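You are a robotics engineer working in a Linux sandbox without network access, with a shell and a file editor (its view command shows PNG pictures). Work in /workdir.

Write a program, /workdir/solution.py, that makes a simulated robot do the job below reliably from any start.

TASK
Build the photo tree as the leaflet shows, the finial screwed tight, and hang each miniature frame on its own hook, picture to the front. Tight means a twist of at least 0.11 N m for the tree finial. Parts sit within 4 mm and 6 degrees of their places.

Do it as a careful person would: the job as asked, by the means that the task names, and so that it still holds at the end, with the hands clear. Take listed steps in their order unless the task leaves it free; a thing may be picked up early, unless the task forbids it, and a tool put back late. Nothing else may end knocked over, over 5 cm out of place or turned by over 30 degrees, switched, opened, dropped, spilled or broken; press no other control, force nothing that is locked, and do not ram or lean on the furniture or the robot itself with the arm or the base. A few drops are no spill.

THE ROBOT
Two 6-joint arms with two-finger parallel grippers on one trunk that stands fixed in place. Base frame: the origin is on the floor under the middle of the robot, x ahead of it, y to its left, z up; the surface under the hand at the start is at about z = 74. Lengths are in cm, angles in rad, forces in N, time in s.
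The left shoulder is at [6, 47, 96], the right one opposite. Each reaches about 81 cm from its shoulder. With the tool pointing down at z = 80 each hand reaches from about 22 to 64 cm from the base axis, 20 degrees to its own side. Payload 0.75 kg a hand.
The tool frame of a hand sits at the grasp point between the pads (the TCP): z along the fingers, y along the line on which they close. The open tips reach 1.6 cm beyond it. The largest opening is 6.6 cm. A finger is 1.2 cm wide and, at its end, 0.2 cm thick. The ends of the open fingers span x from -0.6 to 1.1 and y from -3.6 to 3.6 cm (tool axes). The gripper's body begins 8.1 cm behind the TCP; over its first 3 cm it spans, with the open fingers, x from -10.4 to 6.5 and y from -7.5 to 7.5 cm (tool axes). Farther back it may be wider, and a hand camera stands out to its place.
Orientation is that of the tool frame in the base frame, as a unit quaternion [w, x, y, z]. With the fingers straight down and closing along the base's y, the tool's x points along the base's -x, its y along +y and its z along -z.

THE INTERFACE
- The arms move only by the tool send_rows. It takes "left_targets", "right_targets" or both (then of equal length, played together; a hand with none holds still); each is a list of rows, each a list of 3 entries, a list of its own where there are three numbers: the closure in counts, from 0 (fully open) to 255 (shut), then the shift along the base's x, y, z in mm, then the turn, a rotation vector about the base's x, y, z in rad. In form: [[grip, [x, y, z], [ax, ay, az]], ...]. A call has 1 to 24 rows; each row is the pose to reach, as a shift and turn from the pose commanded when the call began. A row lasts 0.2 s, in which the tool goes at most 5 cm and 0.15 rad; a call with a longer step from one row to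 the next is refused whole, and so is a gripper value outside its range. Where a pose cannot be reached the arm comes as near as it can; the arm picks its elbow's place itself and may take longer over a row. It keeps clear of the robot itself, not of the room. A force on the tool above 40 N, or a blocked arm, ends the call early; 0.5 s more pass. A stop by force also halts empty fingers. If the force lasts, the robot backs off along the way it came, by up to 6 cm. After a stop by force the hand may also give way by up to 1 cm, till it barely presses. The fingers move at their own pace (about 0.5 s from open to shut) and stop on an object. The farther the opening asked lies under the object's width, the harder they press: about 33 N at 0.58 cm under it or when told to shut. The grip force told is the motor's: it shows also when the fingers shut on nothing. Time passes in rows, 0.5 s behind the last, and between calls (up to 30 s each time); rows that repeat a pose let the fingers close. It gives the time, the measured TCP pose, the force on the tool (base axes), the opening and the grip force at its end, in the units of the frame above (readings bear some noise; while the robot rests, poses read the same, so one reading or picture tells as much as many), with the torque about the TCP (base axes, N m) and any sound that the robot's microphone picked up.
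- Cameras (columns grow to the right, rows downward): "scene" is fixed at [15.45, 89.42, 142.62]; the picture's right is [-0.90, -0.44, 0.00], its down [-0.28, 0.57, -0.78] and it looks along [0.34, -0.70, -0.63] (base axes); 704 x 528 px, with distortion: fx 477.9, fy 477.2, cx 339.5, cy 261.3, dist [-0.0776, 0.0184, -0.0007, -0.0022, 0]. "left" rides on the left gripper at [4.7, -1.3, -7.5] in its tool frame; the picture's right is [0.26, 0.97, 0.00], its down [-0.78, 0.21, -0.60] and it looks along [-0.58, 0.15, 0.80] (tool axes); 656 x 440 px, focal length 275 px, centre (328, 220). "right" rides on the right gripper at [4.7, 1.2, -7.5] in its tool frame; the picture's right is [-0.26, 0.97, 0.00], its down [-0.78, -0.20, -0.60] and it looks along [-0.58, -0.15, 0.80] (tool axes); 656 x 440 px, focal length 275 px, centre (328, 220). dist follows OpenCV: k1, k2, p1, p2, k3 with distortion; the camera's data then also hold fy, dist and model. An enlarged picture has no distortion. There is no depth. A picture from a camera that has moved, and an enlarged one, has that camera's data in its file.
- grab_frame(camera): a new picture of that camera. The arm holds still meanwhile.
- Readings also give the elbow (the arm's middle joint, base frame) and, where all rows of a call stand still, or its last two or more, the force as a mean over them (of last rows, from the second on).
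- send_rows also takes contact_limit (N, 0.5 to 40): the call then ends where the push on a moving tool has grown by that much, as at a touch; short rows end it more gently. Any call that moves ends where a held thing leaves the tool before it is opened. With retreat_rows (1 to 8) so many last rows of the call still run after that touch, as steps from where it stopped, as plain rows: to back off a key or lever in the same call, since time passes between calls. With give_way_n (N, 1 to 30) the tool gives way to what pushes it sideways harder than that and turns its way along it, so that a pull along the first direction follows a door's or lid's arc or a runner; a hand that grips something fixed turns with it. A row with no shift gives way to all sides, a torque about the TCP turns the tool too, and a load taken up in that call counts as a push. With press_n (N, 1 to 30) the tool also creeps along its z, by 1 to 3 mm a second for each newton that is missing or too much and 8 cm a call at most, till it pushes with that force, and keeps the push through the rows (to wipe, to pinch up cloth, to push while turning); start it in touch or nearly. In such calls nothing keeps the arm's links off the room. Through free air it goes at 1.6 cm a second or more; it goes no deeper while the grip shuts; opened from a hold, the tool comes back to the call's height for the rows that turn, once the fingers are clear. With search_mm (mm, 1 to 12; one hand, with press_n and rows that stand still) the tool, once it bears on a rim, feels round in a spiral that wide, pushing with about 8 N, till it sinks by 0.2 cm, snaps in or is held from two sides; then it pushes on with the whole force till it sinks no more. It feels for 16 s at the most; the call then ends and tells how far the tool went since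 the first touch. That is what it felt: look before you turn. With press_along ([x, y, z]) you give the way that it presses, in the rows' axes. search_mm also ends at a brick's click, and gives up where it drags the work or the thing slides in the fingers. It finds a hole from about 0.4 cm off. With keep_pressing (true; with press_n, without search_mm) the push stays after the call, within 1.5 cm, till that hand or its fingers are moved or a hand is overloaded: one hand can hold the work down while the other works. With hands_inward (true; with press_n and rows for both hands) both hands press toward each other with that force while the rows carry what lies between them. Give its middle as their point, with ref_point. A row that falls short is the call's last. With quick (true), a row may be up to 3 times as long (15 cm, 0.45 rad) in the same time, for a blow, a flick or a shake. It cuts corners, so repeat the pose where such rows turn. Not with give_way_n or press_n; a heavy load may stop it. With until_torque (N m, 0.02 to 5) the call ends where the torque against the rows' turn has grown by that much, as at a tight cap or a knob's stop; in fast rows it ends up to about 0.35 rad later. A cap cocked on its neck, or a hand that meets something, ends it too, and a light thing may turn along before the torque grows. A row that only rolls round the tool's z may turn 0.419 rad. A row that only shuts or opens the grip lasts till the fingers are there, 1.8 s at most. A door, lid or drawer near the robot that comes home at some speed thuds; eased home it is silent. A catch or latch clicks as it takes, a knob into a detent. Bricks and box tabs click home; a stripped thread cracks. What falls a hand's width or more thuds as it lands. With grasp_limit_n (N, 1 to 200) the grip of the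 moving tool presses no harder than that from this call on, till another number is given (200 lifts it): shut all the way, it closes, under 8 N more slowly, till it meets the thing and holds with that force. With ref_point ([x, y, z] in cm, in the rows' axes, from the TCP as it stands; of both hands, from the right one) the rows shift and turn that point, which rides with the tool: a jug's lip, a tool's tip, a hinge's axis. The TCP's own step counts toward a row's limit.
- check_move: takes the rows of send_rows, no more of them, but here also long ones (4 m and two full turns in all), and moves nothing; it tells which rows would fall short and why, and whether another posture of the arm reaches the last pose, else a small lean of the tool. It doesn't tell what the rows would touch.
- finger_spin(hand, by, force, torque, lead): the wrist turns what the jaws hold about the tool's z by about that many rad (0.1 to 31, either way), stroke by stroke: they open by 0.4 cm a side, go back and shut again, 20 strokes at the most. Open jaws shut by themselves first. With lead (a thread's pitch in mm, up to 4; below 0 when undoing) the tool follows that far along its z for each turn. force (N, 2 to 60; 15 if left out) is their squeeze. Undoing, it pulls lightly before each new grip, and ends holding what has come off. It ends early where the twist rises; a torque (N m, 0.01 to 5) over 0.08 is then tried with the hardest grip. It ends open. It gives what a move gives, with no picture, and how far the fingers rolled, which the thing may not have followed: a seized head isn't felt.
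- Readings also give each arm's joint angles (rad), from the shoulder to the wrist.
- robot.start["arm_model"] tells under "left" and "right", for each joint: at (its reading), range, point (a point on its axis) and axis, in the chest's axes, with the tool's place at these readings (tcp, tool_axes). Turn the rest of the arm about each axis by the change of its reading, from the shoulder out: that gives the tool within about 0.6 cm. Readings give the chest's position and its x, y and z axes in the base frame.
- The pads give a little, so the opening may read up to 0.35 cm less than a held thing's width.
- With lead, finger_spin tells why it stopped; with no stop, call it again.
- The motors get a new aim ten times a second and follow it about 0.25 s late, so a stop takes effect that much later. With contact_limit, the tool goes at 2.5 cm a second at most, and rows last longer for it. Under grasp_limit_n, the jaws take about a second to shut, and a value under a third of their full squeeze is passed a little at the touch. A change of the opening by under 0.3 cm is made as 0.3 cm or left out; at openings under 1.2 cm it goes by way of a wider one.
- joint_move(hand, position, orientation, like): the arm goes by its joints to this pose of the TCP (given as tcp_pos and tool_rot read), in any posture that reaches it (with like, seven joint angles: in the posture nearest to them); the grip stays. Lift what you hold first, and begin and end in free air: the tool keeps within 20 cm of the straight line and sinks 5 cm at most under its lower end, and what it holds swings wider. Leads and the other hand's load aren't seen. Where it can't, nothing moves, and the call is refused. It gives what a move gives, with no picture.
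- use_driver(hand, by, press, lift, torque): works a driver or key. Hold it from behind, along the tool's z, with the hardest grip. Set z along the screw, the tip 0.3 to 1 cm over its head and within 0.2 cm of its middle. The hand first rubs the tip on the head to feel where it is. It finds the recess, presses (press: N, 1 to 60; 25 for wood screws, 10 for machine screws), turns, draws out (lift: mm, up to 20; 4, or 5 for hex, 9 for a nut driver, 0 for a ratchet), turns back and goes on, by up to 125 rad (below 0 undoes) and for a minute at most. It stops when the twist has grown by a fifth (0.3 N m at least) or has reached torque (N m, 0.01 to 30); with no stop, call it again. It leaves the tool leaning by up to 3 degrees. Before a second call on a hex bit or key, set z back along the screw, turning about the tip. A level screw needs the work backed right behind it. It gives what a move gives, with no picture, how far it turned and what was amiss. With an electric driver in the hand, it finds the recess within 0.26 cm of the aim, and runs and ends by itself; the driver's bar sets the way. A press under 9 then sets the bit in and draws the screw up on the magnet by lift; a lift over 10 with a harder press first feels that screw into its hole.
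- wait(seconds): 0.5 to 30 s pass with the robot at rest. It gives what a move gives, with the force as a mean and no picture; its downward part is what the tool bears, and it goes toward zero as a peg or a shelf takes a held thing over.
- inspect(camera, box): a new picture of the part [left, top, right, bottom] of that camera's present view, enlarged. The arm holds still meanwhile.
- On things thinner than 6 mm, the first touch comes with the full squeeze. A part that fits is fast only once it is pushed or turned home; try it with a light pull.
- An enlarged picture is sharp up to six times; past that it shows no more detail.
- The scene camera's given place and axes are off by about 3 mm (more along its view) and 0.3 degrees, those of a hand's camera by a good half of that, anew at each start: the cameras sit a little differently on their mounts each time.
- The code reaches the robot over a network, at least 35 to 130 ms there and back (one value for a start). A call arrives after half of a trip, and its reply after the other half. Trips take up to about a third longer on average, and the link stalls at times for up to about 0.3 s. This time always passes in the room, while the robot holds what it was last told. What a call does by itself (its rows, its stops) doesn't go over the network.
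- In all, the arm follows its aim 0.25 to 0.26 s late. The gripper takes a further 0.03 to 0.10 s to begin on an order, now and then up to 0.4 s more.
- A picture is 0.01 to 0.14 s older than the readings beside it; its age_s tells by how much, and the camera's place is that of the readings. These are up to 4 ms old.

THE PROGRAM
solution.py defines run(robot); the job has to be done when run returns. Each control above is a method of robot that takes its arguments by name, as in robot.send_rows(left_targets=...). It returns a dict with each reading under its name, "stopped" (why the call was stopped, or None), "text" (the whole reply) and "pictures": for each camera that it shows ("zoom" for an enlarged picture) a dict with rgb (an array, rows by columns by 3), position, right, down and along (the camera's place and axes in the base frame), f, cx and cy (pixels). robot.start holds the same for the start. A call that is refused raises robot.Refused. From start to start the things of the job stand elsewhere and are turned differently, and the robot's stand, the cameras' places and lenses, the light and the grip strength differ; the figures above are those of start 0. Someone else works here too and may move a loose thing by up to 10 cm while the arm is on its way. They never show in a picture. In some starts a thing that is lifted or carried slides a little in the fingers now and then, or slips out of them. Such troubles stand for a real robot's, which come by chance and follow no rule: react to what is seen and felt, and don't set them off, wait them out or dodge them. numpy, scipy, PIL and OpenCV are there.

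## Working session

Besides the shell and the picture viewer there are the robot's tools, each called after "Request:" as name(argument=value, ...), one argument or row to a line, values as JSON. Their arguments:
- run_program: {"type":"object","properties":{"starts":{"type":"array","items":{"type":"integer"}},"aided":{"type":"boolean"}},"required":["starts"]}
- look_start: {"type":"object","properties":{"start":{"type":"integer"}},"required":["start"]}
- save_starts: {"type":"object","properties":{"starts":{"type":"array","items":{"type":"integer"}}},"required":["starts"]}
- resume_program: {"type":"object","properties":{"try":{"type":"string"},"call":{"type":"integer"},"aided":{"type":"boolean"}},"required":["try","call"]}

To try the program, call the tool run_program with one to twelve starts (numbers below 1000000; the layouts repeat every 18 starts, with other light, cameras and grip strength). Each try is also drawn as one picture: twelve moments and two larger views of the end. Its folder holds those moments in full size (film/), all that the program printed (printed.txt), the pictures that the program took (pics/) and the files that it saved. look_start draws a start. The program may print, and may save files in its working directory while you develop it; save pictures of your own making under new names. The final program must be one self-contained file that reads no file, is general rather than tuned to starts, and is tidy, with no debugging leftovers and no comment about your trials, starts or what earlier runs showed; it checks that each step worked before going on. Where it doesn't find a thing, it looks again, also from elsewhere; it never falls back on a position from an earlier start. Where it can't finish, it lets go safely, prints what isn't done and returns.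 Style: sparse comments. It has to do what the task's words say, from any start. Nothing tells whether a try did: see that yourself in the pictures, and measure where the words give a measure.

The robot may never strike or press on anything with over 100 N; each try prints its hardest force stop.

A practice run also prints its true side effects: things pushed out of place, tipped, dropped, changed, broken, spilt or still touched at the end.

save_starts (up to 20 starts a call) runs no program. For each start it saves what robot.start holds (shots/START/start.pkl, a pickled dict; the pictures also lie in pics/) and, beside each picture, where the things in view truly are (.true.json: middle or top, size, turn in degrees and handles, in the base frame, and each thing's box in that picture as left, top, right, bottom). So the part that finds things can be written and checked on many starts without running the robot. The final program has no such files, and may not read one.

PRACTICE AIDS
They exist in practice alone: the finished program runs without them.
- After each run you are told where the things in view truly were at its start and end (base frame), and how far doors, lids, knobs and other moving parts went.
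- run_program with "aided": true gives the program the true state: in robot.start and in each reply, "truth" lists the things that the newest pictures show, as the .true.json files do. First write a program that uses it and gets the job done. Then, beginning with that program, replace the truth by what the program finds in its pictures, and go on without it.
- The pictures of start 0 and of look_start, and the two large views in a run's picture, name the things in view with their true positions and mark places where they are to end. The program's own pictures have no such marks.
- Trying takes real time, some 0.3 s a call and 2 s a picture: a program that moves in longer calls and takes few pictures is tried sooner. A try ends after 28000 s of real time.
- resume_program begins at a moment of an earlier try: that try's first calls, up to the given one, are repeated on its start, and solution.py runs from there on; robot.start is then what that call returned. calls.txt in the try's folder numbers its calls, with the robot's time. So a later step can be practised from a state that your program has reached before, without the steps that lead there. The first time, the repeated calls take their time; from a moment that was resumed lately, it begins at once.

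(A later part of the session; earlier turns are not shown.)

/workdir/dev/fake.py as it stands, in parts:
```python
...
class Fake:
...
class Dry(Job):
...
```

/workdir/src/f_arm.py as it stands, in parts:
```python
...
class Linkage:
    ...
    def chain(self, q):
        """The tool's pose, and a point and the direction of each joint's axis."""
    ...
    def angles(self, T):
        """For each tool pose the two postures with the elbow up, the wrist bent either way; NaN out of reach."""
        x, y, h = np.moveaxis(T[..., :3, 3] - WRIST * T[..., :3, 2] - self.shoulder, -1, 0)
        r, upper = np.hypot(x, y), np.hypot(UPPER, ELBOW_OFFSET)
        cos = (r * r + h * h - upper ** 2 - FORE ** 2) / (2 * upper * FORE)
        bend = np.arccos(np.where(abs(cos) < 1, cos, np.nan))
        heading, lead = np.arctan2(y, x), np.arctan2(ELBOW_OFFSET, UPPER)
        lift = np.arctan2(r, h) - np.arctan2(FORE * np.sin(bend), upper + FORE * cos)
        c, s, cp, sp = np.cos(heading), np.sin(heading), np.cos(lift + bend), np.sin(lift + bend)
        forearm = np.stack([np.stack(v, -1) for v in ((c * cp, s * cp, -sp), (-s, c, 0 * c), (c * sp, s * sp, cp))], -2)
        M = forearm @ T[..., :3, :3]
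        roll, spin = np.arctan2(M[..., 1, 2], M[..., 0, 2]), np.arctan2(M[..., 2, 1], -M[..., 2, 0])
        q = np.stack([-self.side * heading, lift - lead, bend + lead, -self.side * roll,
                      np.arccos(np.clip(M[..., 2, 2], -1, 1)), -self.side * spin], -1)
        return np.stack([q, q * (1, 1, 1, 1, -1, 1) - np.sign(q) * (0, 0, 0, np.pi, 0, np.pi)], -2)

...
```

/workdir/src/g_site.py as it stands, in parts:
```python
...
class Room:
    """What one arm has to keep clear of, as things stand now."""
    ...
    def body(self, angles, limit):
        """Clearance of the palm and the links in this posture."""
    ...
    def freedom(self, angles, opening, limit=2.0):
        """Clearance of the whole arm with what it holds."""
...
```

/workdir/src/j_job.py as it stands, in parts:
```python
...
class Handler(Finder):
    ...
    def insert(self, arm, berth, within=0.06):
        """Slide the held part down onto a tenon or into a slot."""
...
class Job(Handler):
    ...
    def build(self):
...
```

```bash
cd /workdir && cat src/g_site.py src/h_plan.py src/i_find.py src/j_job.py
```

```text
# ---------------------------------------------------------------- the workplace

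class Room:
    """What one arm has to keep clear of, as things stand now."""

    def __init__(self, site, arm, without=None):
        self.arm, self.table = arm, inv(site.table.T)
        things = [t for t in site.things if t is not without and t is not arm.held]
        self.clouds = [apply(t.T, t.model.cloud) for t in things]
        self.centres = np.array([apply(t.T, t.model.centre) for t in things]).reshape(-1, 3)
        self.radii = np.array([t.model.radius for t in things])
        self.coarse = np.vstack([c[::7] for c in self.clouds] + [np.zeros(3)])
        self.slabs = [(TABLE_TOP, self.table), (LEAFLET, self.table), (PLATFORM, np.eye(4))]
        other = site.other(arm)
        self.other = other.balls(other.true_angles(other.q))

    def clearance(self, model, T, limit):
        near = norm(self.centres - apply(T, model.centre)) < self.radii + model.radius + limit
        least = limit
        if near.any():
            least = model.clearance(apply(inv(T), np.vstack([self.clouds[i] for i in np.flatnonzero(near)])), limit)
        return min([least] + [slab.clearance(apply(back @ T, model.cloud), limit) for slab, back in self.slabs])

    def body(self, angles, limit):
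        """Clearance of the palm and the links in this posture."""
        centres, radii = self.arm.balls(angles)
        to_other = (cdist(centres, self.other[0]) - radii[:, None] - self.other[1]).min() - 2
        centres, radii = centres[5:-2], radii[5:-2]
        to_things = (cdist(centres, self.coarse).min(1) - radii).min()
        to_slabs = min((slab.depth(apply(back, centres)) - radii).min() for slab, back in self.slabs)
        palm = self.clearance(palm_model(self.arm.side), self.arm.chain(angles)[0], limit)
        return min(palm, to_other, to_things, to_slabs)

    def freedom(self, angles, opening, limit=2.0):
        """Clearance of the whole arm with what it holds."""
        T, held = self.arm.chain(angles)[0], self.arm.held
        least = min(self.body(angles, limit), self.clearance(finger_model(round(opening, 1)), T, limit))
        if held:
            inset = apply(self.table @ T @ held.local, held.model.centre)[1]
            least = min(least, self.clearance(held.model, T @ held.local, limit), max(inset / 2, 0.3))
        return least

    def route(self, start, goal, opening):
        """Postures that lead freely from one posture to another: a roadmap whose edges are checked on demand."""
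        ends = np.array([start, goal])
        tight = np.array([self.freedom(q, opening) for q in ends])

        def passable(a, b):
            n = int(norm((b - a) * LEVER) / 1.5) + 2
            for t in RANDOM.permutation(n):
                q = a + (b - a) * (t + 1) / (n + 1)
                needed = min(1.5, (tight - 0.2 - 0.15 * abs(tight) + 0.15 * norm((ends - q) * LEVER)).min())
                if self.freedom(q, opening) < needed:
                    return False
            return True

        stops, good, bad = ends, set(), []
        for scatter in (0, 3, 5, 8, 12):
            stops = np.vstack([stops] + [q for q in self.detours(ends, scatter) if self.freedom(q, opening) > 1.5])
            cost = cdist(stops * LEVER, stops * LEVER) + 4
            for _ in range(120):
                for i, j in bad:
                    cost[i, j] = cost[j, i] = 0
                before, path = dijkstra(cost, indices=0, return_predecessors=True)[1], [1]
                if before[1] < 0:
                    break
                while path[0]:
                    path.insert(0, before[path[0]])
                for edge in zip(path, path[1:]):
                    if edge not in good and not passable(*stops[list(edge)]):
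                        bad.append(edge)
                        break
                    good.add(edge)
                else:
                    return stops[path[1:]]
        raise Trouble(f"no free way for the {self.arm.name} arm")

    def detours(self, ends, scatter):
        for _ in range(40 if scatter else 0):
            q = ends[0] + (ends[1] - ends[0]) * np.clip(RANDOM.uniform(-0.5, 1.5), 0, 1)
            T = self.arm.chain(q)[0]
            away = Z * RANDOM.uniform(0, 2.5 * scatter) - T[:3, 2] * RANDOM.uniform(0, scatter)
            T = nudged(T, np.r_[away, 0, 0, 0] + RANDOM.normal(size=6) * spread(0.6, 0.3, 1.5, 3) * scatter)
            options = self.arm.angles(T)[np.isfinite(self.arm.strain(T))]
            if len(options):
                yield options[norm(options - q).argmin()]


class Site:
    """The robot, its cameras and the things whose places are known."""

    def __init__(self, robot):
        self.robot, self.belief, self.things = robot, Belief(), []
        self.arms = self.left, self.right = [Arm(robot, self.belief, name) for name in ("left", "right")]
        shot = robot.start["pictures"]["scene"]
        self.scene = Thing(self.belief, "scene", None, None, camera_pose(shot), spread(0.35, 0.35, 0.3, 0.3))
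        self.lenses = {name: Lens(robot.start["pictures"][name], eye)
                       for name, eye in (("scene", self.scene), ("left", self.left.camera), ("right", self.right.camera))}
        self.table = None

    def other(self, arm):
        return self.right if arm is self.left else self.left

    def add(self, kind, name, model, parent, local, sigma):
        thing = Thing(self.belief, name, model, parent, local, sigma)
        thing.kind, thing.berth = kind, None
        self.things.append(thing)
        return thing

    def lens(self, eye):
        """The camera's plain view as it is now, without taking a picture."""
        lens = self.lenses[eye.name]
        lens.T, lens.blockers = eye.T, [shape for arm in self.arms for shape in arm.outline(eye)]
        return lens

    def shoot(self, eye, points=None, margin=0.6):
        """A picture: the whole view, or one enlarged round these points. None if they are out of view."""
        lens = self.lens(eye)
        middle, size = lens.size / 2, lens.size
        if points is not None:
            u, z = lens.project(points)
            if not ((z > 2) & (u > 0).all(1) & (u < size).all(1)).any():
                return None
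            low, high = np.clip(u[z > 2].min(0), 0, size), np.clip(u[z > 2].max(0), 0, size)
            size = size * np.clip(((high - low + 2 * margin * lens.f / z[z > 2].mean()) / size).max(), 1 / 6, 1)
            middle = np.clip((low + high) / 2, size / 2, lens.size - size / 2)
        if points is None and eye is not self.scene:
            shot = self.robot.grab_frame(camera=eye.name)["pictures"][eye.name]
        else:
            corners = np.r_[middle - size / 2, middle + size / 2].round().astype(int).tolist()
            shot = self.robot.inspect(camera=eye.name, box=corners)["pictures"]["zoom"]
        if eye.parent:
            eye.parent.refine(camera_pose(shot) @ inv(eye.parent.mount), 4)
        return Picture(shot, eye, lens.blockers)

    def look(self, eye, points=None, margin=0.6, without=()):
        """Take a picture and fit all known things to it. Returns the sights of those in view."""
        picture = self.shoot(eye, points, margin)
        things = [t for t in self.things if t not in without]
        return fit(self.belief, picture, things, things) if picture else {}

    def travel(self, arm, T, later=(), opening=None):
        """Move the tool by a free way to this pose, in a posture that suits the later poses too."""
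        cost = np.minimum(arm.strain(np.array([T, *later])), 20).max(0) + 0.15 * norm(arm.angles(T) - arm.q)
        goal = arm.posture(T, cost.argmin())
        path = Room(self, arm).route(arm.true_angles(arm.q), arm.true_angles(goal), max(opening or 0, arm.opening))
        path = [q - (arm.true_angles(q) - q) for q in path[:-1]] + [goal]
        if opening:
            arm.count = round(np.interp(opening, *COUNTS))
        last = ([arm.q] + path)[-2]
        slow = min(2.0 / (norm((goal - last) * LEVER) + 1e-6), 0.5)
        corners = [q for q in path[:-1] for _ in range(2)]
        arm.drive(corners + [goal + (last - goal) * slow * k for k in (1, 0.3, 0)])

    def park(self, arm):
        if norm(gap(arm.rest, arm.T)[:3]) > 4:
            self.travel(arm, arm.rest)


# ---------------------------------------------------------------- grasps and where parts may rest

BACK_OFF = 4.5


class Grasp:
    """A tool pose in a part's axes. A positive pitch puts the hand's camera on the lower side."""

    def __init__(self, point, closing, down, pitch, width, cost, spare=1.6, pinch=PINCH):
        self.T = pointing(point, down, closing) @ turn(Y, -pitch) @ pose(-pinch)
        self.width, self.cost, self.wide = width, cost, min(width + spare, OPEN)


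class Berth:
    """A seat, in its owner's axes, with the shifts that lead a part from there into free air."""

    def __init__(self, kind, owner, seat, way, cost=0.0, depth=0.0):
        self.kind, self.owner, self.seat, self.shifts, self.cost, self.depth = kind, owner, seat, way, cost, depth

    @property
    def T(self):
        return self.owner.T @ self.seat

    @property
    def way(self):
        return [self.owner.T @ pose(d) @ self.seat for d in self.shifts]


def peg(owner, seat, depth, kind="peg"):
    return Berth(kind, owner, seat, [Z * (depth + 2.0)], depth=depth)


def hook(branch, side, cost=0.0):
    x, z = KNOTS[branch.name][-1]
    return Berth("hook", branch, shift(side * x, -1.3, z - 7.415), [Z * 1.05, (0, -3.4, 1.05)], cost)


def around(axis, start, step=15):
    return [rot(axis * a * DEG) @ start for a in range(0, 360, step)]


def trunk_grasps(part):
    height = 7.15 if part.model is THREADED_TRUNK else 7.7
    out = [Grasp(Z * height, c, -Z, p, 0.9, abs(p - 25) / 25) for c in around(Z, X, 90) for p in range(-45, 61, 10)]
    if tilt_of(part.T) > 30:
        across = unit(np.cross(part.T[2, :3], Z))
        out += [Grasp(Z * 5.0, c, -Z, p, 2.05, 1.5) for c in (across, -across) for p in range(-90, 91, 8)]
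    return out


def branch_grasps(part):
    out = [Grasp(Z * 0.78, c, -Z, p, 2.19, abs(p - 5) / 25) for c in (Y, -Y) for p in range(-40, 41, 10)]
    (x0, z0), (x1, z1), _ = KNOTS[part.name]
    for side, share in itertools.product((-1, 1), (0.3, 0.55)):
        along = unit(np.array([side * (x1 - x0), 0, z1 - z0]))
        point = np.array([side * x0, 0, z0]) + share * np.array([side * (x1 - x0), 0, z1 - z0])
        out += [Grasp(point, way * c, np.cross(c, along), p, 0.69, 3 + share + abs(p) / 60, 1.3)
                for c in around(along, Y) for way in (-1, 1) for p in (-40, -20, 0, 20, 40)]
    return out


def finial_grasps(part):
    start = unit(np.cross(part.T[2, :3], Z)) if tilt_of(part.T) > 20 else X
    return [Grasp(Z * 2.0, c, -Z, p, 2.56, min(abs(p) / 15, 2), pinch=Z * 0.7)
            for c in around(Z, start, 30) for p in range(-180, 180, 6)]


def edge_grasps(height, width, cost):
    return [Grasp(Z * height, -way * X, -Z, way * p, width, cost + min(abs(p - 40) / 40, 2) + (way < 0) * 0.5)
            for way in (1, -1) for p in range(-180, 180, 6)]


def frame_grasps(part):
    return edge_grasps(4.6, 5.2, 0) + edge_grasps(3.6, 5.2, 0.5)


def plate_grasps(part):
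    faces = [Grasp((x, 0, 2.15), c, -Z, p, 0.36, 1.5) for x in (-2, 0, 2) for c in (Y, -Y) for p in range(-45, 46, 15)]
    return edge_grasps(2.05, 6.0, 0) + faces


def grasps_of(part):
    kinds = {"trunk": trunk_grasps, "branch": branch_grasps, "finial": finial_grasps, "frame": frame_grasps, "plate": plate_grasps}
    return kinds[part.kind](part)


class Planner:
    """Finds the grasps and resting places by which a part gets from where it is to one of its goals."""

    def __init__(self, site, part, holder=None):
        self.part, self.holder = part, holder
        self.rooms = {arm: Room(site, arm, part) for arm in site.arms}
        for arm, room in self.rooms.items():
            other = site.other(arm)
            room.other = other.balls(other.angles(other.rest)[0])
        self.options = [(arm, grasp) for arm in site.arms for grasp in grasps_of(part)]
        if holder:
            self.options.append((holder, holder.grasp))
            holder.grasp.T = inv(part.local)

    def rough(self, berth):
        """The cost of each grasp at this berth, from reach and the table alone."""
        cost = np.empty(len(self.options))
        for arm in self.rooms:
            mine = np.array([a is arm for a, _ in self.options])
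            G = np.array([g.T for a, g in self.options if a is arm])
            tool = berth.T @ G
            strain = np.max([arm.strain(T) for T in (tool, tool @ shift(z=-BACK_OFF), berth.way[-1] @ G)], 0).min(-1)
            lowest = (tool[:, 2, :3] @ palm_model(arm.side).points.T).min(1) + tool[:, 2, 3]
            cost[mine] = np.where((lowest > TABLE + 0.3) & (tool[:, 2, 2] < 0.1), strain, np.inf)
        if berth.kind == "stud":
            cost[[g.T[2, 2] > -np.cos(4 * DEG) for _, g in self.options]] = np.inf
        return cost + berth.cost + np.array([g.cost for _, g in self.options]) / 2

    def squeeze(self, berth, arm, grasp):
        """The added cost for tight room at this berth, infinite where the hand does not fit."""
        room, tool = self.rooms[arm], berth.T @ grasp.T
        wide, shut = finger_model(round(grasp.wide, 1)), finger_model(round(grasp.width, 1))
        tips, body = 0.6, 1.5
        for model in (wide, palm_model(arm.side)):
            if model.clearance(apply(inv(grasp.T), self.part.model.cloud), 1) < 0.08:
                return np.inf
        poses = [(wide, tool @ shift(z=-back)) for back in (0, 1, 2.5, BACK_OFF)]
        for a, b in zip([berth.T] + berth.way, berth.way):
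            poses += [(shut, (a + (b - a) * t) @ grasp.T) for t in (0.5, 1)]
        tools = np.array([T for _, T in poses])
        if np.isinf(arm.strain(tools).max(0)).all():
            return np.inf
        for (model, T), angles in zip(poses, arm.angles(tools)):
            tips, body = min(tips, room.clearance(model, T, 0.6)), min(body, room.body(angles[0], 1.5))
            if tips < 0.08 or body < 0.25:
                return np.inf
        return 3 * (0.6 - tips) + 2 * (1.5 - body)

    def plan(self, start, goals, stops=(), hops=1):
        """The first arm and grasp, and the berth to bring the part to. None if there is no way."""
        berths = ([start] if start else []) + list(goals) + list(stops)
        first, last = int(bool(start)), int(bool(start)) + len(goals)
        cost, checked = np.array([self.rough(b) for b in berths]), set()
        held = np.r_[np.full(len(self.options) - 1, np.inf), 0]
        for _ in range(1500):
            taken, left = [cost[0] if start else held], []
            for _ in range(hops):
                left.append(taken[-1] + cost)
                arrival = left[-1][last:].min(1, initial=np.inf)[:, None] + 4
                taken.append((arrival + cost[last:]).min(0, initial=np.inf))
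            hop = int(np.argmin([total[first:last].min() for total in left]))
            b = first + left[hop][first:last].min(1).argmin()
            if not np.isfinite(left[hop][b].min()):
                return None
            edges = []
            for k in range(hop, -1, -1):
                g, target = left[k][b].argmin(), b
                b = last + (left[k - 1][last:].min(1) + cost[last:, g]).argmin() if k else 0
                edges += [(target, g)] + ([(b, g)] if k or start else [])
            fresh = [edge for edge in edges if edge not in checked]
            if not fresh:
                return *self.options[g], berths[target]
            for b, g in fresh:
                cost[b, g] += self.squeeze(berths[b], *self.options[g])
                checked.add((b, g))
        return None


# ---------------------------------------------------------------- finding things

class Finder(Site):
    def __init__(self, robot):
        super().__init__(robot)
        self.parts = {}

    def calibrate(self, arm, target):
        for yaw, pitch, opening in ((-20 * arm.side, -10, OPEN), (-70 * arm.side, 10, 2.0)):
            R = facing(yaw, pitch)
            self.travel(arm, pose(target - 17 * (R @ arm.camera.local)[:3, 2] + Z * 3, R), opening=opening)
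            picture = self.shoot(arm.camera)
            fit(self.belief, picture, self.things, self.things)
            arm.fingers.model = finger_model(arm.opening)
            picture = self.shoot(arm.camera, apply(arm.T, grid([0.3], (-opening / 2 - 0.8, opening / 2 + 0.8), (1.6, -1.5))))
            picture.blockers = []
            seen = fit(self.belief, picture, [arm.fingers], [arm.fingers])
            note("fingers", f"{seen[arm.fingers].match.mean():.2f}", np.round(arm.camera.local[:3, 3], 2), np.round(arm.error[:6] * 1000))  #D
            self.look(arm.camera)

    def survey(self):
        truth = TRUTH[LAYOUT(self.robot)]
        def at(t, z): return shift(*t["centre"][:2], z) @ turn(Z, t["yaw"])
        foot = at(truth["tree foot"], TABLE)
        self.table = Thing(self.belief, "table", TABLE_TOP, None, foot @ shift(y=-25, z=0), spread(1, 0.02, 0.02, 0.5))
        self.foot = self.add("foot", "foot", FOOT, None, foot, spread(0.3, 0.02, 0.05, 1))
        bb = at(truth["threaded trunk piece"], TABLE) @ shift(-9.5, 3.5)
        bb = self.add("board", "branch board", BRANCH_BOARD, None, bb, spread(0.3, 0.02, 0.05, 1))
        fb = self.add("board", "frame board", FRAME_BOARD, None, at(truth["miniature board"], TABLE), spread(0.3, 0.02, 0.05, 1))
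        p = self.parts
        p['foot'] = self.foot
        for n, xy in TRUNK_SPOTS.items():
            p[n] = self.add("trunk", n, THREADED_TRUNK if n[0] == "t" else PLAIN_TRUNK, bb, shift(*xy, BOARD_TOP), spread(0.1, 0.02, 0.2, 2))
        for n, xy in zip(("purple", "red", "green", "blue", "yellow", "white"), HOLDERS):
            p[n] = self.add("frame", n, FRAMES[n], fb, shift(*xy, BOARD_TOP), spread(0.07, 0.02, 0.5, 1))
        p["plate"] = self.add("plate", "plate", PLATE, fb, shift(*PLATE_SPOT, BOARD_TOP), spread(0.07, 0.02, 0.5, 1))
        for n in KNOTS:
            t = truth[n + " branch"]
            T = pose(t["centre"]) @ turn(Z, t["yaw"]) @ turn(X, t["tilt"]) @ pose(-BRANCHES[n].centre)
            p[n] = self.add("branch", n, BRANCHES[n], None, T, spread(0.25, 0.1, 2, 2))
        t = truth["tree finial"]
        p["finial"] = self.add("finial", "finial", FINIAL, None, pose(t["centre"]) @ shift(z=-1.5), spread(0.2, 0.05, 0.3, 0.1))
        for arm in self.arms:
            self.park(arm)
        for t in (self.foot, bb, fb):
            self.look(self.scene, apply(t.T, t.model.points), 2)
        self.calibrate(self.left, bb.T[:3, 3])
        self.calibrate(self.right, fb.T[:3, 3])


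# ---------------------------------------------------------------- handling

SLIDE = np.array([0.25, 0.01, 0.25, 0.2 * DEG, 3 * DEG, 0.2 * DEG])


def close_to(thing, point, radius):
    """The points of a thing's surface near a point of its own, in base axes."""
    return apply(thing.T, thing.model.cloud[norm(thing.model.cloud - point) < radius])


class Handler(Finder):
    """Takes parts and sets them down, watching them as it does."""

    def watch(self, arm, points, wide=True):
        """Measure from where the arm is: the whole view, then the region round the points from both cameras."""
        if arm.held:
            arm.held.loosen(SLIDE, PINCH)
        seen = self.look(arm.camera) if wide else {}
        seen.update(self.look(arm.camera, points))
        if self.lens(self.scene).shows(points).mean() > 0.3:
            self.look(self.scene, points)
        return {thing: sight.match.mean() for thing, sight in seen.items()}

    def confirm(self, arm, part, grasp):
        centre = apply(grasp.T, PINCH)
        match = self.watch(arm, close_to(part, centre, 4.5)).get(part, 0)
        note("confirm", part.name, f"{match:.2f} doubt {part.doubt(arm, centre):.2f}")  #D
        if match < 0.4:
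            raise Missing(part)

    def grip(self, arm, part, grasp, way):
        """Close the hand on a part where it rests; `way` are the poses it is to have afterwards."""
        self.travel(arm, part.T @ grasp.T @ shift(z=-BACK_OFF), [T @ grasp.T for T in [part.T, *way]], grasp.wide)
        self.confirm(arm, part, grasp)
        arm.settle(part.T @ grasp.T @ shift(z=-2.4), 0.2, tries=2)
        self.confirm(arm, part, grasp)
        arm.settle(part.T @ grasp.T, 0.12)
        miss = gap(arm.T, part.T @ grasp.T)  #D
        arm.jaws(0)
        note("gripped", part.name, arm.opening, grasp.width, mm(miss))  #D
        if not -0.4 < arm.opening - grasp.width < 0.3:
            self.let_go(arm, grasp.wide)
            raise Missing(part)

    def take(self, arm, part, grasp, berth):
        self.grip(arm, part, grasp, berth.way)
        part.pass_to(arm, spread(0.1, 0.1, 1.5, 1.5))
        arm.held, arm.grasp, tool = part, grasp, arm.T
        for d in berth.shifts:
            arm.line(pose(berth.owner.T[:3, :3] @ d) @ tool, 0.8)
        local = part.local  #D
        match = self.watch(arm, apply(part.T, part.model.points)).get(part, 0)
        note("in hand", part.name, f"{match:.2f}", mm(gap(part.local, local)))  #D

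    def let_go(self, arm, opening):
        arm.jaws(opening)
        arm.held = None
        arm.line(arm.T @ shift(z=-BACK_OFF))

    def leave(self, arm, berth, sigma):
        part = arm.held
        part.put(berth.owner, berth.seat, sigma)
        part.berth = berth
        self.let_go(arm, arm.grasp.wide)
        match = self.watch(arm, apply(part.T, part.model.points)).get(part, 0)
        note("left", part.name, f"{match:.2f}", mm(gap(part.local, berth.seat)))  #D

    def tool_for(self, arm, berth, d):
        """The tool pose that holds the part shifted by d from its seat."""
        return berth.owner.T @ pose(d) @ berth.seat @ inv(arm.held.local)

    def approach(self, arm, berth):
        seated = self.tool_for(arm, berth, 0 * Z)
        self.travel(arm, self.tool_for(arm, berth, berth.shifts[-1]), [seated, seated @ shift(z=-BACK_OFF)])

    def offset(self, arm, berth):
        return gap(inv(berth.owner.T) @ arm.held.T, berth.seat)

    def measure(self, arm, berth, point, wide=True):
        """Look at a point of the held part and at the place where it is to go."""
        part, local = arm.held, arm.held.local
        points = np.vstack([close_to(part, point, 3.3), close_to(berth.owner, apply(berth.seat, point), 3.3)])
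        match = self.watch(arm, points, wide)
        note("measure", f"{match.get(part, 0):.2f} {match.get(berth.owner, 0):.2f}", mm(self.offset(arm, berth)), "slid", mm(gap(part.local, local)), f"doubt {part.doubt(berth.owner, point):.3f}")  #D

    def sink(self, arm, berth, step=0.4):
        """Lower the part toward its seat till it stops."""
        stalls, height = 0, self.offset(arm, berth)[2]
        while stalls < 2 and height > -0.3:
            before = height
            arm.line(self.tool_for(arm, berth, Z * (height - step)), 0.4, touching=True)
            height = self.offset(arm, berth)[2]
            stalls = stalls + 1 + (height < 0.15) if before - height < 0.1 else 0
            note("  down", mm(self.offset(arm, berth)), arm.reply[arm.name + "_wrist_force"])  #D

    def insert(self, arm, berth, within=0.06):
        """Slide the held part down onto a tenon or into a slot."""
        part, depth = arm.held, berth.depth
        self.approach(arm, berth)
        self.measure(arm, berth, 0 * Z)
        for _ in range(5):
            arm.settle(self.tool_for(arm, berth, Z * (depth + 0.45)), 0.15, part.local[:3, 3], 3)
            self.measure(arm, berth, 0 * Z, False)
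            arm.settle(self.tool_for(arm, berth, Z * (depth + 0.15)), within, part.local[:3, 3], 8, (1, 1, 2.5))
            note("ready", mm(self.offset(arm, berth)))  #D
            self.sink(arm, berth)
            self.measure(arm, berth, 0 * Z, False)
            if self.offset(arm, berth)[2] < max(0.2, depth - 0.9):
                return
        raise Trouble(f"the {part.name} does not go in")

    def hang(self, arm, berth):
        part, bail = arm.held, Z * 6.5
        lift, out = np.array(berth.shifts)
        self.approach(arm, berth)
        self.measure(arm, berth, bail)
        for d, within in ((out + Y * 0.9, 0.15), (lift, 0.2), (Z * 0.25, 0.15)):
            arm.settle(self.tool_for(arm, berth, d), within, apply(part.local, bail), 4)
            self.measure(arm, berth, bail, False)

    def set_down(self, arm, berth):
        if berth.kind == "hook":
            self.hang(arm, berth)
            self.leave(arm, berth, spread(0.2, 0.1, 2, 5))
        else:
            self.insert(arm, berth)
            self.leave(arm, berth, spread(0.05, 0.15, 1.5, 3))


# ---------------------------------------------------------------- the job

class Job(Handler):

    def bring(self, part, goals):
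        """Get the part into a hand that can put it at one of the goals. Returns that arm and goal."""
        for _ in range(8):
            holder = next((arm for arm in self.arms if arm.held is part), None)
            start = None if holder else self.berth_of(part)
            planner = Planner(self, part, holder)
            found = planner.plan(start, goals) or planner.plan(start, goals, self.stops_for(part), 4)
            if not found:
                raise Trouble(f"no way to handle the {part.name}")
            arm, grasp, berth = found
            note("plan", part.name, arm.name, "goal" if berth in goals else np.round(berth.T[:3, 3], 1), np.round(grasp.T[:3, 2], 2))  #D
            if not holder:
                self.park(self.other(arm))
                self.take(arm, part, grasp, start)
                snap(self, part.name + " in hand")  #D
            elif berth in goals:
                return arm, berth
            else:
                self.set_down(arm, berth)
        raise Trouble(f"the {part.name} does not get to its place")

    def berth_of(self, part):
        if part.berth and part.berth.kind == "hook":
            return Berth("hook", part.parent, part.local, part.berth.shifts)
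        return Berth("table", self.table, inv(self.table.T) @ part.T, [Z * 3.0])

    def stops_for(self, part):
        if part.kind == "frame":
            return [hook(self.parts[name], side) for colour, (name, side) in HOOKS.items() if colour not in self.done]
        return []

    def goals_for(self, name):
        parts = self.parts
        if name in HOOKS:
            return [hook(parts[HOOKS[name][0]], HOOKS[name][1])]
        if name == "plate":
            return [peg(self.foot, shift(0, SLOT_Y, FOOT_TOP - SLOT_DEPTH), SLOT_DEPTH)]
        if name == "finial":
            return [peg(parts["threaded trunk"], shift(z=TRUNK_TOP + HUB_TOP), 1.0, "stud")]
        owner, height, depth = STACK[name]
        turns = (0, 90, 180, 270) if parts[name].kind == "trunk" else (0,)
        return [peg(parts[owner], shift(z=height) @ turn(Z, a), depth) for a in turns]

    def screw(self, arm, berth):
        part = arm.held
        self.approach(arm, berth)
        self.measure(arm, berth, 0 * Z)
        arm.settle(self.tool_for(arm, berth, Z * 1.45), 0.15, part.local[:3, 3], 3)
        self.measure(arm, berth, 0 * Z, False)
        arm.settle(self.tool_for(arm, berth, Z * 1.15), 0.05, part.local[:3, 3], 8, (1, 1, 2.5))
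        self.sink(arm, berth, 0.25)
        self.measure(arm, berth, 0 * Z, False)
        snap(self, "on stud")  #D
        for _ in range(3):
            arm.read(self.robot.finger_spin(hand=arm.name, by=25, torque=0.15, lead=1.0, force=20))
            note(arm.reply["text"], mm(self.offset(arm, berth)))  #D
        self.leave(arm, berth, spread(0.05, 0.3, 1, 0.1))

    def drag_foot(self, x, y):
        foot = self.foot
        goal = pose((x, y, TABLE), foot.T)
        grasps = [Grasp(Z * 3.0, c, -Z, p, 0.9, abs(p) / 30) for c in around(Z, X, 90) for p in range(-40, 41, 10)]
        cost, arm, grasp = min(((g.cost + (a.strain(foot.T @ g.T) + a.strain(goal @ g.T)).min(), a, g) for a in self.arms for g in grasps), key=lambda o: o[0])
        self.park(self.other(arm))
        self.grip(arm, foot, grasp, [goal])
        foot.pass_to(arm, spread(0.1, 0.01, 0.1, 1))
        for _ in range(3):
            arm.line(pose(np.r_[goal[:2, 3] - foot.T[:2, 3], 0]) @ pose((0, 0, TABLE - foot.T[2, 3])) @ arm.T, 0.8, touching=True)
            note("drag", mm(gap(foot.T, goal)), arm.reply[arm.name + "_wrist_force"])  #D
            if norm(goal[:2, 3] - foot.T[:2, 3]) < 0.6:
                break
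        arm.slack_off()
        foot.put(None, pose(np.r_[foot.T[:2, 3], TABLE], levelled(foot.T)), spread(0.4, 0.03, 0.05, 3))
        self.let_go(arm, grasp.wide)
        self.watch(arm, apply(foot.T, foot.model.points))
        note("foot", mm(gap(foot.T, goal)))  #D

    def build(self):
        if not self.parts:
            self.survey()
            self.done = []
            self.drag_foot(*self.foot_place())
        for name in ORDER:
            if name not in self.done:
                snap(self, name)  #D
                arm, berth = self.bring(self.parts[name], self.goals_for(name))
                if berth.kind == "stud":
                    self.screw(arm, berth)
                else:
                    self.set_down(arm, berth)
                self.done.append(name)
        for arm in self.arms:
            self.park(arm)

    def foot_place(self):
        return 36.5, 3


def run(robot):
    Job(robot).build()
```

```bash
cd /workdir && cat dev/make.py dev/z_debug.py dev/fake.py dev/show.py dev/common.py dev/viz.py dev/maps.py dev/mont.py
```

```text
# make.py [layout] [RUN:CALL] [extra.py]
import sys,base64; sys.path.insert(0,'/workdir/dev')
from common import *
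def truth(s):
    out={}
    for k in (s,s+18):
        for f in glob.glob(f'/workdir/shots/{k}/pics/*.true.json'):
            for t in json.load(open(f))['things']: out.setdefault(t['name'],{a:t[a] for a in('centre','yaw','tilt')})
    if 'miniature board' not in out:
        spots=dict(zip(("purple", "red", "green", "blue", "yellow", "white"),[(x,y) for y in (1.05,9.57) for x in (-8.33,0,8.33)]))
        n=next(n for n in spots if n+' miniature frame' in out); t=out[n+' miniature frame']; a=np.radians(t['yaw']); x,y=spots[n]
        out['miniature board']=dict(centre=[float(t['centre'][0]-x*np.cos(a)+y*np.sin(a)),float(t['centre'][1]-x*np.sin(a)-y*np.cos(a)),74.8],yaw=t['yaw'],tilt=0)
    return out
def build(extra=''):
    return source()+open('/workdir/dev/z_debug.py').read()+extra
def snapshot(spec):
    run,call=spec.split(':'); return pickle.load(open(rundir(run)+'/fits.pkl','rb'))[2][int(call)]
if __name__=='__main__':
    extra=''
    for f in sys.argv[1:]:
        if f.isdigit(): L=int(f); extra+=f'\n_LAYOUT={L}\nTRUTH={{{L}:{truth(L)!r}}}\n'
        if ':' in f: extra+=f'\n_BASE={f.split(":")[1]}\n_SNAP={base64.b64encode(snapshot(f))!r}\n'
        if f.endswith('.py'): extra+=open(f).read()
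    open('/workdir/solution.py','w').write(build(extra))


import pickle as _pk, traceback as _tb, time as _time, io as _io, zlib as _z, base64 as _b64
_LOG, _NOTES, _FITS, _SNAPS = [], [], {}, {}
_BASE, _SNAP, _VERBOSE, _PICS = 0, None, False, [0]
def note(*a):
    s = f"[{_BASE + len(_LOG)}] " + " ".join(str(x) for x in a)
    _NOTES.append(s)
    if _VERBOSE: print(s)
def mm(d): return np.round(np.asarray(d) / spread(0.1, 0.1, 1, 1), 1)
np.set_printoptions(precision=2, suppress=True, linewidth=200)
def LAYOUT(robot): return robot.start["_layout"] if "_layout" in robot.start else _LAYOUT
def _named():
    out = {}
    for k, v in globals().items():
        if isinstance(v, Model) or (isinstance(v, type) and v.__module__ == Model.__module__): out[k] = v
        if k in ("BRANCHES", "FRAMES"): out.update({k + n: m for n, m in v.items()})
    return out
def _dump(job):
    ids = {id(v): k for k, v in _named().items()}; ids[id(job.robot)] = "robot"
    class P(_pk.Pickler):
        def persistent_id(s, o): return ids.get(id(o)) or ("none" if isinstance(o, (Model, Picture)) else None)
    for a in job.arms: a.reply = {k: v for k, v in a.reply.items() if k != "pictures"}
    f = _io.BytesIO(); P(f).dump(job); return _z.compress(f.getvalue())
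def _load(data, robot):
    names = dict(_named(), robot=robot, none=None)
    class U(_pk.Unpickler):
        def persistent_load(s, k): return names[k]
    return U(_io.BytesIO(_z.decompress(data))).load()
def snap(job, label=""):
    _SNAPS[_BASE + len(_LOG)] = _dump(job); note("SNAP", label)
class _Rec:
    def __init__(s, r): s._r = r; s.start = r.start; s.Refused = r.Refused
    def __getattr__(s, name):
        f = getattr(s._r, name)
        def call(**k):
            out = f(**k)
            d = dict(out)
            if d.get("pictures"):
                _PICS[0] += 1
                for c in d["pictures"].values(): c["call"] = _BASE + len(_LOG) + 1; c["index"] = _PICS[0]
                d["pictures"] = {n: {a: b for a, b in c.items() if a != "rgb"} for n, c in d["pictures"].items()}
            _LOG.append((name, k, d))
            return out
        return call
_fit = fit
def fit(belief, picture, *a, **k):
    S = _fit(belief, picture, *a, **k)
    _FITS[_BASE + len(_LOG)] = (_PICS[0], picture.eye.name, [(t.name, picture.project(apply(t.T, s.P))[0].astype(np.float32), s.match.astype(np.float16)) for t, s in S.items()])
    return S
def _script(job): job.build()
_run = run
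def run(robot):
    t = _time.time()
    try:
        if _SNAP: _script(_load(_b64.b64decode(_SNAP), _Rec(robot)))
        else: _run(_Rec(robot))
    except Exception:
        note(_tb.format_exc()[-1500:]); print(_tb.format_exc()[-300:])
    finally:
        _pk.dump((robot.start, _LOG), open("log.pkl", "wb"))
        _pk.dump((_BASE, _FITS, _SNAPS), open("fits.pkl", "wb"))
        open("notes.txt", "w").write("\n".join(_NOTES) + "\n")
        print("calls", len(_LOG), "wall", round(_time.time() - t), "cpu", round(_time.process_time()))
# an ideal robot without pictures, for trying plans offline
import sys,time; sys.path.insert(0,'/workdir/dev')
from make import *
exec(build()); TRUTH={s:truth(s) for s in range(18)}; _VERBOSE=True; snap=lambda *a:0
class Fake:
    class Refused(Exception): pass
    def __init__(s,st):
        s.start=pickle.load(open(f'/workdir/shots/{st}/start.pkl','rb')); s.start['_layout']=st%18; s.r=dict(s.start); s.rows=0; s.calls=0
    def send_rows(s,left_targets=None,right_targets=None,**k):
        h='left' if left_targets else 'right'; rows=left_targets or right_targets; a=getattr(s.job,h); assert len(rows)<=24
        last=np.zeros(6); s.calls+=1; s.rows+=len(rows)
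        for r in rows:
            d=np.r_[np.array(r[1])/10,r[2]]; assert norm((d-last)[:3])<5 and norm(rotvec(rot(d[3:])@rot(last[3:]).T))<0.15; last=d
        aim=s.aims[-1]; sag,band=a.play(a.q); q=a.q
        for _ in range(3): sag,band=a.play(q); q=np.clip(a.q,aim+sag-0.85*band,aim+sag+0.85*band)
        T=a.chain(q)[0]; s.r=dict(s.r); s.r[h+'_joint angles']=np.insert(q,2,0); s.r[h+'_tcp_pos']=T[:3,3]; s.r[h+'_tool_rot']=np.roll(Rotation.from_matrix(T[:3,:3]).as_quat(),1)
        s.r[h+'_grip_width']=max(np.interp(rows[-1][0],COUNTS[1][::-1],COUNTS[0][::-1]),s.width if rows[-1][0]==255 else 0); s.r['stopped']=None
        return s.r
    def finger_spin(s,**k): s.r["text"]=""; return s.r
_send=Arm.send
def send(a,aims,**k): a.robot.aims=aims; _send(a,aims,**k)
Arm.send=send
class Good:
    match=np.ones(3)
class Dry(Job):
    def look(s,*a,**k): return {t:Good for t in s.things}
    def calibrate(s,*a): pass
    def grip(s,arm,part,grasp,way): s.robot.width=grasp.width; Job.grip(s,arm,part,grasp,way)
def dry(st):
    r=Fake(st); r.job=Dry(r); t=time.time()
    try: r.job.build()
    except Trouble as e: print('TROUBLE',st,repr(e))
    print(st,'calls',r.calls,'rows',r.rows,'cpu',round(time.time()-t))
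    return r.job
if __name__=='__main__':
    for st in sys.argv[1:]: dry(int(st))
# show.py RUN calls... : pictures of these calls with the fitted edges (env C columns, S scale, R=1 raw)
import sys; sys.path.insert(0,'/workdir/dev')
from common import *
import cv2
def numbers(args):
    out=[]
    for a in args: out+=list(range(int(a.split('-')[0]),int(a.split('-')[-1])+1))
    return out
def pictures(run):
    d=rundir(run); base,fits,_=pickle.load(open(d+'/fits.pkl','rb')); _,log=loadlog(run)
    files=sorted(glob.glob(d+'/pics/*.png'),key=lambda f:int(os.path.basename(f).split('_')[0]))
    calls=[base+i+1 for i,e in enumerate(log) if e[2].get('pictures')]
    return dict(zip(calls,files[len(files)-len(calls):])),fits
if __name__=='__main__':
    files,fits=pictures(sys.argv[1]); ims=[]
    for c in numbers(sys.argv[2:]):
        if c not in files: continue
        rgb=np.array(Image.open(files[c]).convert('RGB'))
        im=np.ascontiguousarray((255*(rgb/max(np.percentile(rgb,99.5),60)).clip(0,1)**0.7).astype(np.uint8)); text=str(c)
        if c in fits and not os.environ.get('R'):
            for name,u,m in fits[c][2]:
                text+=f' {name[:3]}{float(m.mean()):.2f}'
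                for v,k in zip(np.round(u).astype(int),m): cv2.circle(im,(int(v[0]),int(v[1])),1,(0,255,0) if k>0.4 else (255,0,255),-1)
        cv2.putText(im,text,(3,14),0,0.45,(255,255,0),1); ims.append(im)
    sheet(ims,cols=int(os.environ.get('C',2)),sc=float(os.environ.get('S',1)))
import sys,pickle,glob,json,os
import numpy as np
from PIL import Image, ImageDraw
np.set_printoptions(precision=3, suppress=True, linewidth=200)
def source(upto='z'):
    return ''.join(open(f).read() for f in sorted(glob.glob('/workdir/src/*.py')) if os.path.basename(f)[0]<=upto)
def rundir(run): return sorted(glob.glob(f'/workdir/runs/{run}*'))[0]
def loadlog(run): return pickle.load(open(rundir(run)+'/log.pkl','rb'))
def bright(a): return (255*(np.clip(a,0,255)/255.)**0.7).astype(np.uint8)
def sheet(ims,cols=3,sc=1.0,out='/tmp/m.png',labels=None):
    ims=[Image.fromarray(i) for i in ims]
    W=int(max(i.width for i in ims)*sc);H=int(max(i.height for i in ims)*sc)
    m=Image.new('RGB',(W*min(cols,len(ims)),H*((len(ims)+cols-1)//cols)))
    for k,i in enumerate(ims):
        if sc!=1: i=i.resize((int(i.width*sc),int(i.height*sc)),Image.LANCZOS)
        if labels: ImageDraw.Draw(i).text((3,3),str(labels[k]),fill=(255,255,0))
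        m.paste(i,((k%cols)*W,(k//cols)*H))
    m.save(out)
def overlay(picture,sights,sc=1,text=None):
    im=np.ascontiguousarray((255*(picture.rgb/max(np.percentile(picture.rgb,99.5),60)).clip(0,1)**0.8).astype(np.uint8))
    if sc!=1: im=cv2.resize(im,None,fx=sc,fy=sc,interpolation=cv2.INTER_CUBIC)
    for s in sights:
        u=picture.project(apply(s.thing.T,s.P))[0]
        for v,m in zip(u,s.match):
            v=np.round((v+.5)*sc-.5).astype(int)
            cv2.circle(im,(int(v[0]),int(v[1])),1,(0,255,0) if m>0.4 else (255,0,255),-1)
    if text: cv2.putText(im,text,(3,14),0,0.45,(255,255,0),1)
    return im
import sys; sys.path.insert(0,'/workdir/dev')
from make import *
exec(source('f'))
def tpose(t,model): return pose(t["centre"]) @ turn(Z, t["yaw"]) @ turn(X, t["tilt"]) @ pose(-model.centre)
ims=[]
for L in range(18):
    t=truth(L); S=2.6; im=np.full((190,370,3),255,np.uint8)
    def px(P): P=np.atleast_2d(P); return np.c_[(72-P[:,1])*S,(85-P[:,0])*S].astype(int)
    def draw(P,c):
        for u in px(P): cv2.circle(im,tuple(u.tolist()),0,c,-1)
    at=lambda t,z: shift(*t["centre"][:2], z) @ turn(Z, t["yaw"])
    foot=at(t['tree foot'],74); bb=at(t["threaded trunk piece"], TABLE) @ shift(-9.5, 3.5); fb=at(t['miniature board'],74)
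    for T,m,c in ((bb,BRANCH_BOARD,(230,200,150)),(fb,FRAME_BOARD,(230,200,150)),(foot,FOOT,(170,170,170))): draw(apply(T,m.cloud),c)
    for xy in TRUNK_SPOTS.values(): draw(apply(bb@shift(*xy,0),PLAIN_TRUNK.cloud),(120,50,0))
    for xy in HOLDERS: draw(apply(fb@shift(*xy,0),FRAMES['red'].cloud),(200,0,0))
    draw(apply(fb@shift(*PLATE_SPOT,0),PLATE.cloud),(200,150,0))
    for n in KNOTS: draw(apply(tpose(t[n+' branch'],BRANCHES[n]),BRANCHES[n].cloud),(0,0,0))
    draw(apply(tpose(t['tree finial'],FINIAL),FINIAL.cloud),(0,0,255))
    cv2.polylines(im,[px(apply(foot,[(-61,49,0),(-61,-25,0),(61,-25,0),(61,49,0)]))],False,(0,150,0))
    for s in (1,-1): cv2.circle(im,tuple(px([6,47*s])[0].tolist()),int(53*S),(200,200,255))
    cv2.line(im,*map(tuple,px([(35.5,-20),(35.5,20)]).tolist()),(255,150,255))
    cv2.putText(im,str(L),(3,14),0,0.5,(0,0,0),1); cv2.rectangle(im,(0,0),(369,189),(0,0,0)); ims.append(im)
sheet(ims,4)
import sys,glob,numpy as np
from PIL import Image, ImageDraw
# usage: mont.py run cols scale idx...
run=sys.argv[1]; cols=int(sys.argv[2]); sc=float(sys.argv[3])
d=glob.glob(f'/workdir/runs/{run}*')[0]
fs=sorted(glob.glob(d+'/pics/*.png'))
sel=[]
for a in sys.argv[4:]:
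    if '-' in a: lo,hi=a.split('-'); sel+=list(range(int(lo),int(hi)+1))
    else: sel.append(int(a))
fs=[f for i in sel for f in fs if int(f.split('/')[-1].split('_')[0])==i]
ims=[Image.open(f).convert('RGB') for f in fs]
W=int(max(i.width for i in ims)*sc);H=int(max(i.height for i in ims)*sc)
m=Image.new('RGB',(W*cols,H*((len(ims)+cols-1)//cols)))
for k,(f,i) in enumerate(zip(fs,ims)):
    a=(255*(np.array(i)/255.)**0.7).astype(np.uint8)
    i=Image.fromarray(a).resize((int(i.width*sc),int(i.height*sc)),Image.LANCZOS)
    ImageDraw.Draw(i).text((3,3),f.split('/')[-1],fill=(255,255,0))
    m.paste(i,((k%cols)*W,(k//cols)*H))
m.save('/tmp/m.png')
```

View /workdir/start0/pics/000_scene.png

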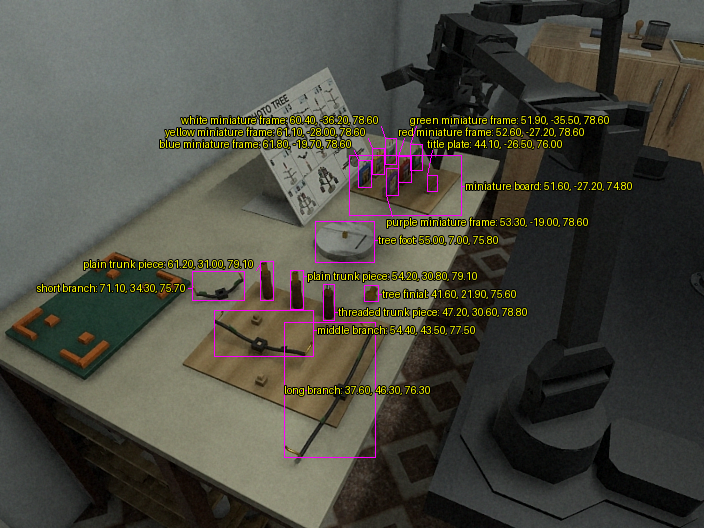

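```bash
cd /workdir && cat > /tmp/t.py <<'E'
import sys; sys.path.insert(0,'/workdir/dev')
from fake import *
r=Fake(4); r.job=Dry(r)
try: r.job.build()
except Trouble:
    import traceback; print(traceback.format_exc()[-900:]); print(r.job.left.q, r.job.left.bend)
E
python3 /tmp/t.py | tail -22; python3 dev/maps.py
```

```text
[0]   down [ 0.   0.  -4.1  0.  -0.  -0. ] [-0.5, 2.1, -1.0]
[0] measure 1.00 1.00 [ 0.   0.  -4.1  0.  -0.  -0. ] slid [0. 0. 0. 0. 0. 0.] doubt 2.640
[0] left lower trunk 1.00 [0. 0. 0. 0. 0. 0.]
[0] plan long left goal [ 0.  0. -1.]
[0] confirm long 1.00 doubt 2.20
Traceback (most recent call last):
  File "/tmp/t.py", line 4, in <module>
    try: r.job.build()
         ~~~~~~~~~~~^^
  File "<string>", line 1432, in build
  File "<string>", line 1360, in bring
  File "<string>", line 1259, in take
  File "/workdir/dev/fake.py", line 28, in grip
    def grip(s,arm,part,grasp,way): s.robot.width=grasp.width; Job.grip(s,arm,part,grasp,way)
                                                               ~~~~~~~~^^^^^^^^^^^^^^^^^^^^^^
  File "<string>", line 1248, in grip
  File "<string>", line 817, in settle
  File "<string>", line 797, in line
  File "<string>", line 738, in posture
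fake.Trouble: the left arm cannot reach there

[ 0.26  0.29  2.04 -0.   -0.81  0.15] 1
```

View /tmp/m.png

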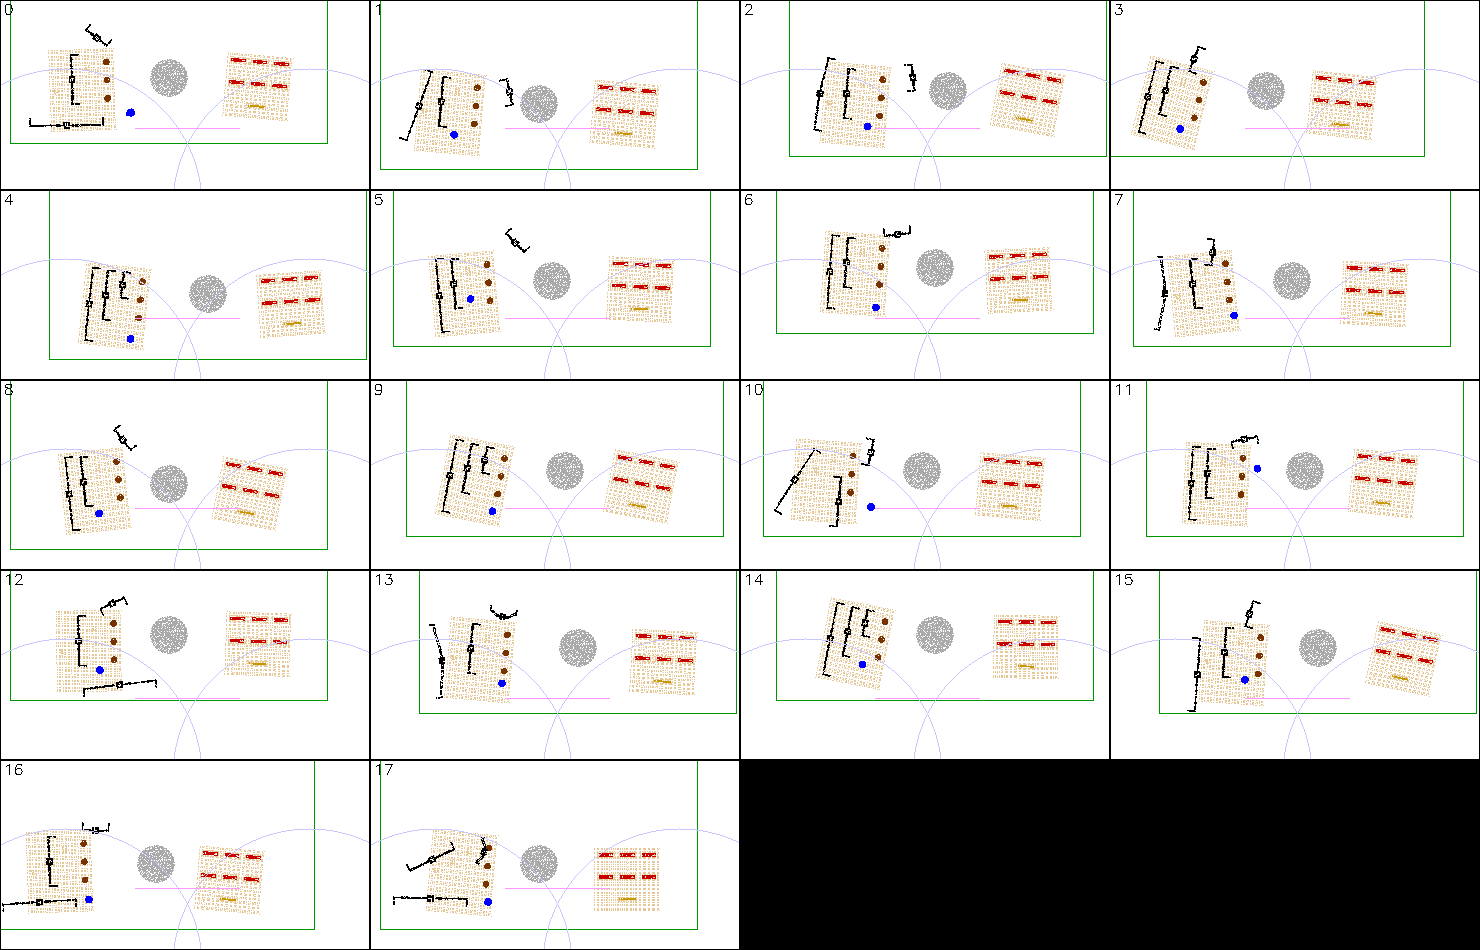

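```bash
cd /workdir && sed -i 's/- np.sign(q) \* (0, 0, 0, np.pi, 0, np.pi)\], -2)/- np.copysign((0, 0, 0, np.pi, 0, np.pi), q)], -2)/' src/f_arm.py && python3 dev/fake.py 4 | grep -e plan -e TROUB -e calls -e Error | tail -n +11
```

```text
[0] plan short left goal [-0.17  0.   -0.98]
[0] plan short left goal [-0.17 -0.   -0.99]
[0] plan plate right goal [-0.71  0.   -0.71]
[0] plan plate right goal [-0.71 -0.   -0.71]
TROUBLE 4 Trouble('no free way for the right arm')
4 calls 139 rows 1071 cpu 7
```

```bash
cd /workdir && cat > /tmp/t.py <<'E'
import sys; sys.path.insert(0,'/workdir/dev')
import fake
from fake import *
fake._VERBOSE=False
_route=Room.route
def route(s,a,b,o):
    try: return _route(s,a,b,o)
    except Trouble:
        print(a,b,s.freedom(a,o),s.freedom(b,o)); print(s.arm.chain(a)[0],s.arm.chain(b)[0])
        for t in np.linspace(0,1,21): q=a+(b-a)*t; print(round(t,2),round(s.freedom(q,o),2),round(s.body(q,2),2),s.arm.chain(q)[0][:3,3])
        raise
Room.route=route
r=Fake(4); r.job=Dry(r)
try: r.job.build()
except Trouble:
    import traceback; print(traceback.format_exc()[-500:])
E
python3 /tmp/t.py | tail -42
```

```text
 [  0.7    0.07   0.71 -43.49]
 [  0.71  -0.    -0.71  80.21]
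 [  0.     0.     0.     1.  ]] [[ 0.    1.   -0.   32.17]
 [ 0.71  0.    0.71  0.04]
 [ 0.71 -0.01 -0.71 80.61]
 [ 0.    0.    0.    1.  ]]
0.0 2.0 2 [ 33.7  -43.49  80.21]
0.05 1.54 1.54 [ 34.94 -42.1   79.96]
0.1 0.85 0.85 [ 36.11 -40.58  79.74]
0.15 1.31 1.74 [ 37.19 -38.92  79.56]
0.2 0.39 0.71 [ 38.17 -37.14  79.41]
0.25 -0.37 -0.23 [ 39.03 -35.24  79.29]
0.3 -1.05 -1.05 [ 39.76 -33.22  79.2 ]
0.35 -0.74 -0.3 [ 40.36 -31.11  79.15]
0.4 -1.7 -1.7 [ 40.8  -28.9   79.13]
0.45 -2.25 -2.25 [ 41.09 -26.61  79.13]
0.5 -1.2 -1.2 [ 41.21 -24.25  79.16]
0.55 -0.84 -0.84 [ 41.16 -21.84  79.22]
0.6 -2.34 -2.34 [ 40.93 -19.38  79.3 ]
0.65 -1.47 -1.47 [ 40.51 -16.9   79.4 ]
0.7 0.05 0.05 [ 39.9  -14.4   79.53]
0.75 1.94 1.94 [ 39.1  -11.9   79.67]
0.8 0.91 2 [38.1  -9.42 79.83]
0.85 1.12 2 [36.91 -6.97 80.01]
0.9 0.6 2 [35.52 -4.57 80.2 ]
0.95 1.14 2 [33.94 -2.23 80.4 ]
1.0 1.72 1.72 [32.17  0.04 80.61]
ck (most recent call last):
  File "/tmp/t.py", line 14, in <module>
    try: r.job.build()
         ~~~~~~~~~~~^^
  File "<string>", line 1436, in build
  File "<string>", line 1339, in set_down
  File "<string>", line 1312, in insert
  File "<string>", line 1287, in approach
  File "<string>", line 986, in travel
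  File "/tmp/t.py", line 7, in route
    try: return _route(s,a,b,o)
                ~~~~~~^^^^^^^^^
  File "<string>", line 916, in route
fake.Trouble: no free way for the right arm
```

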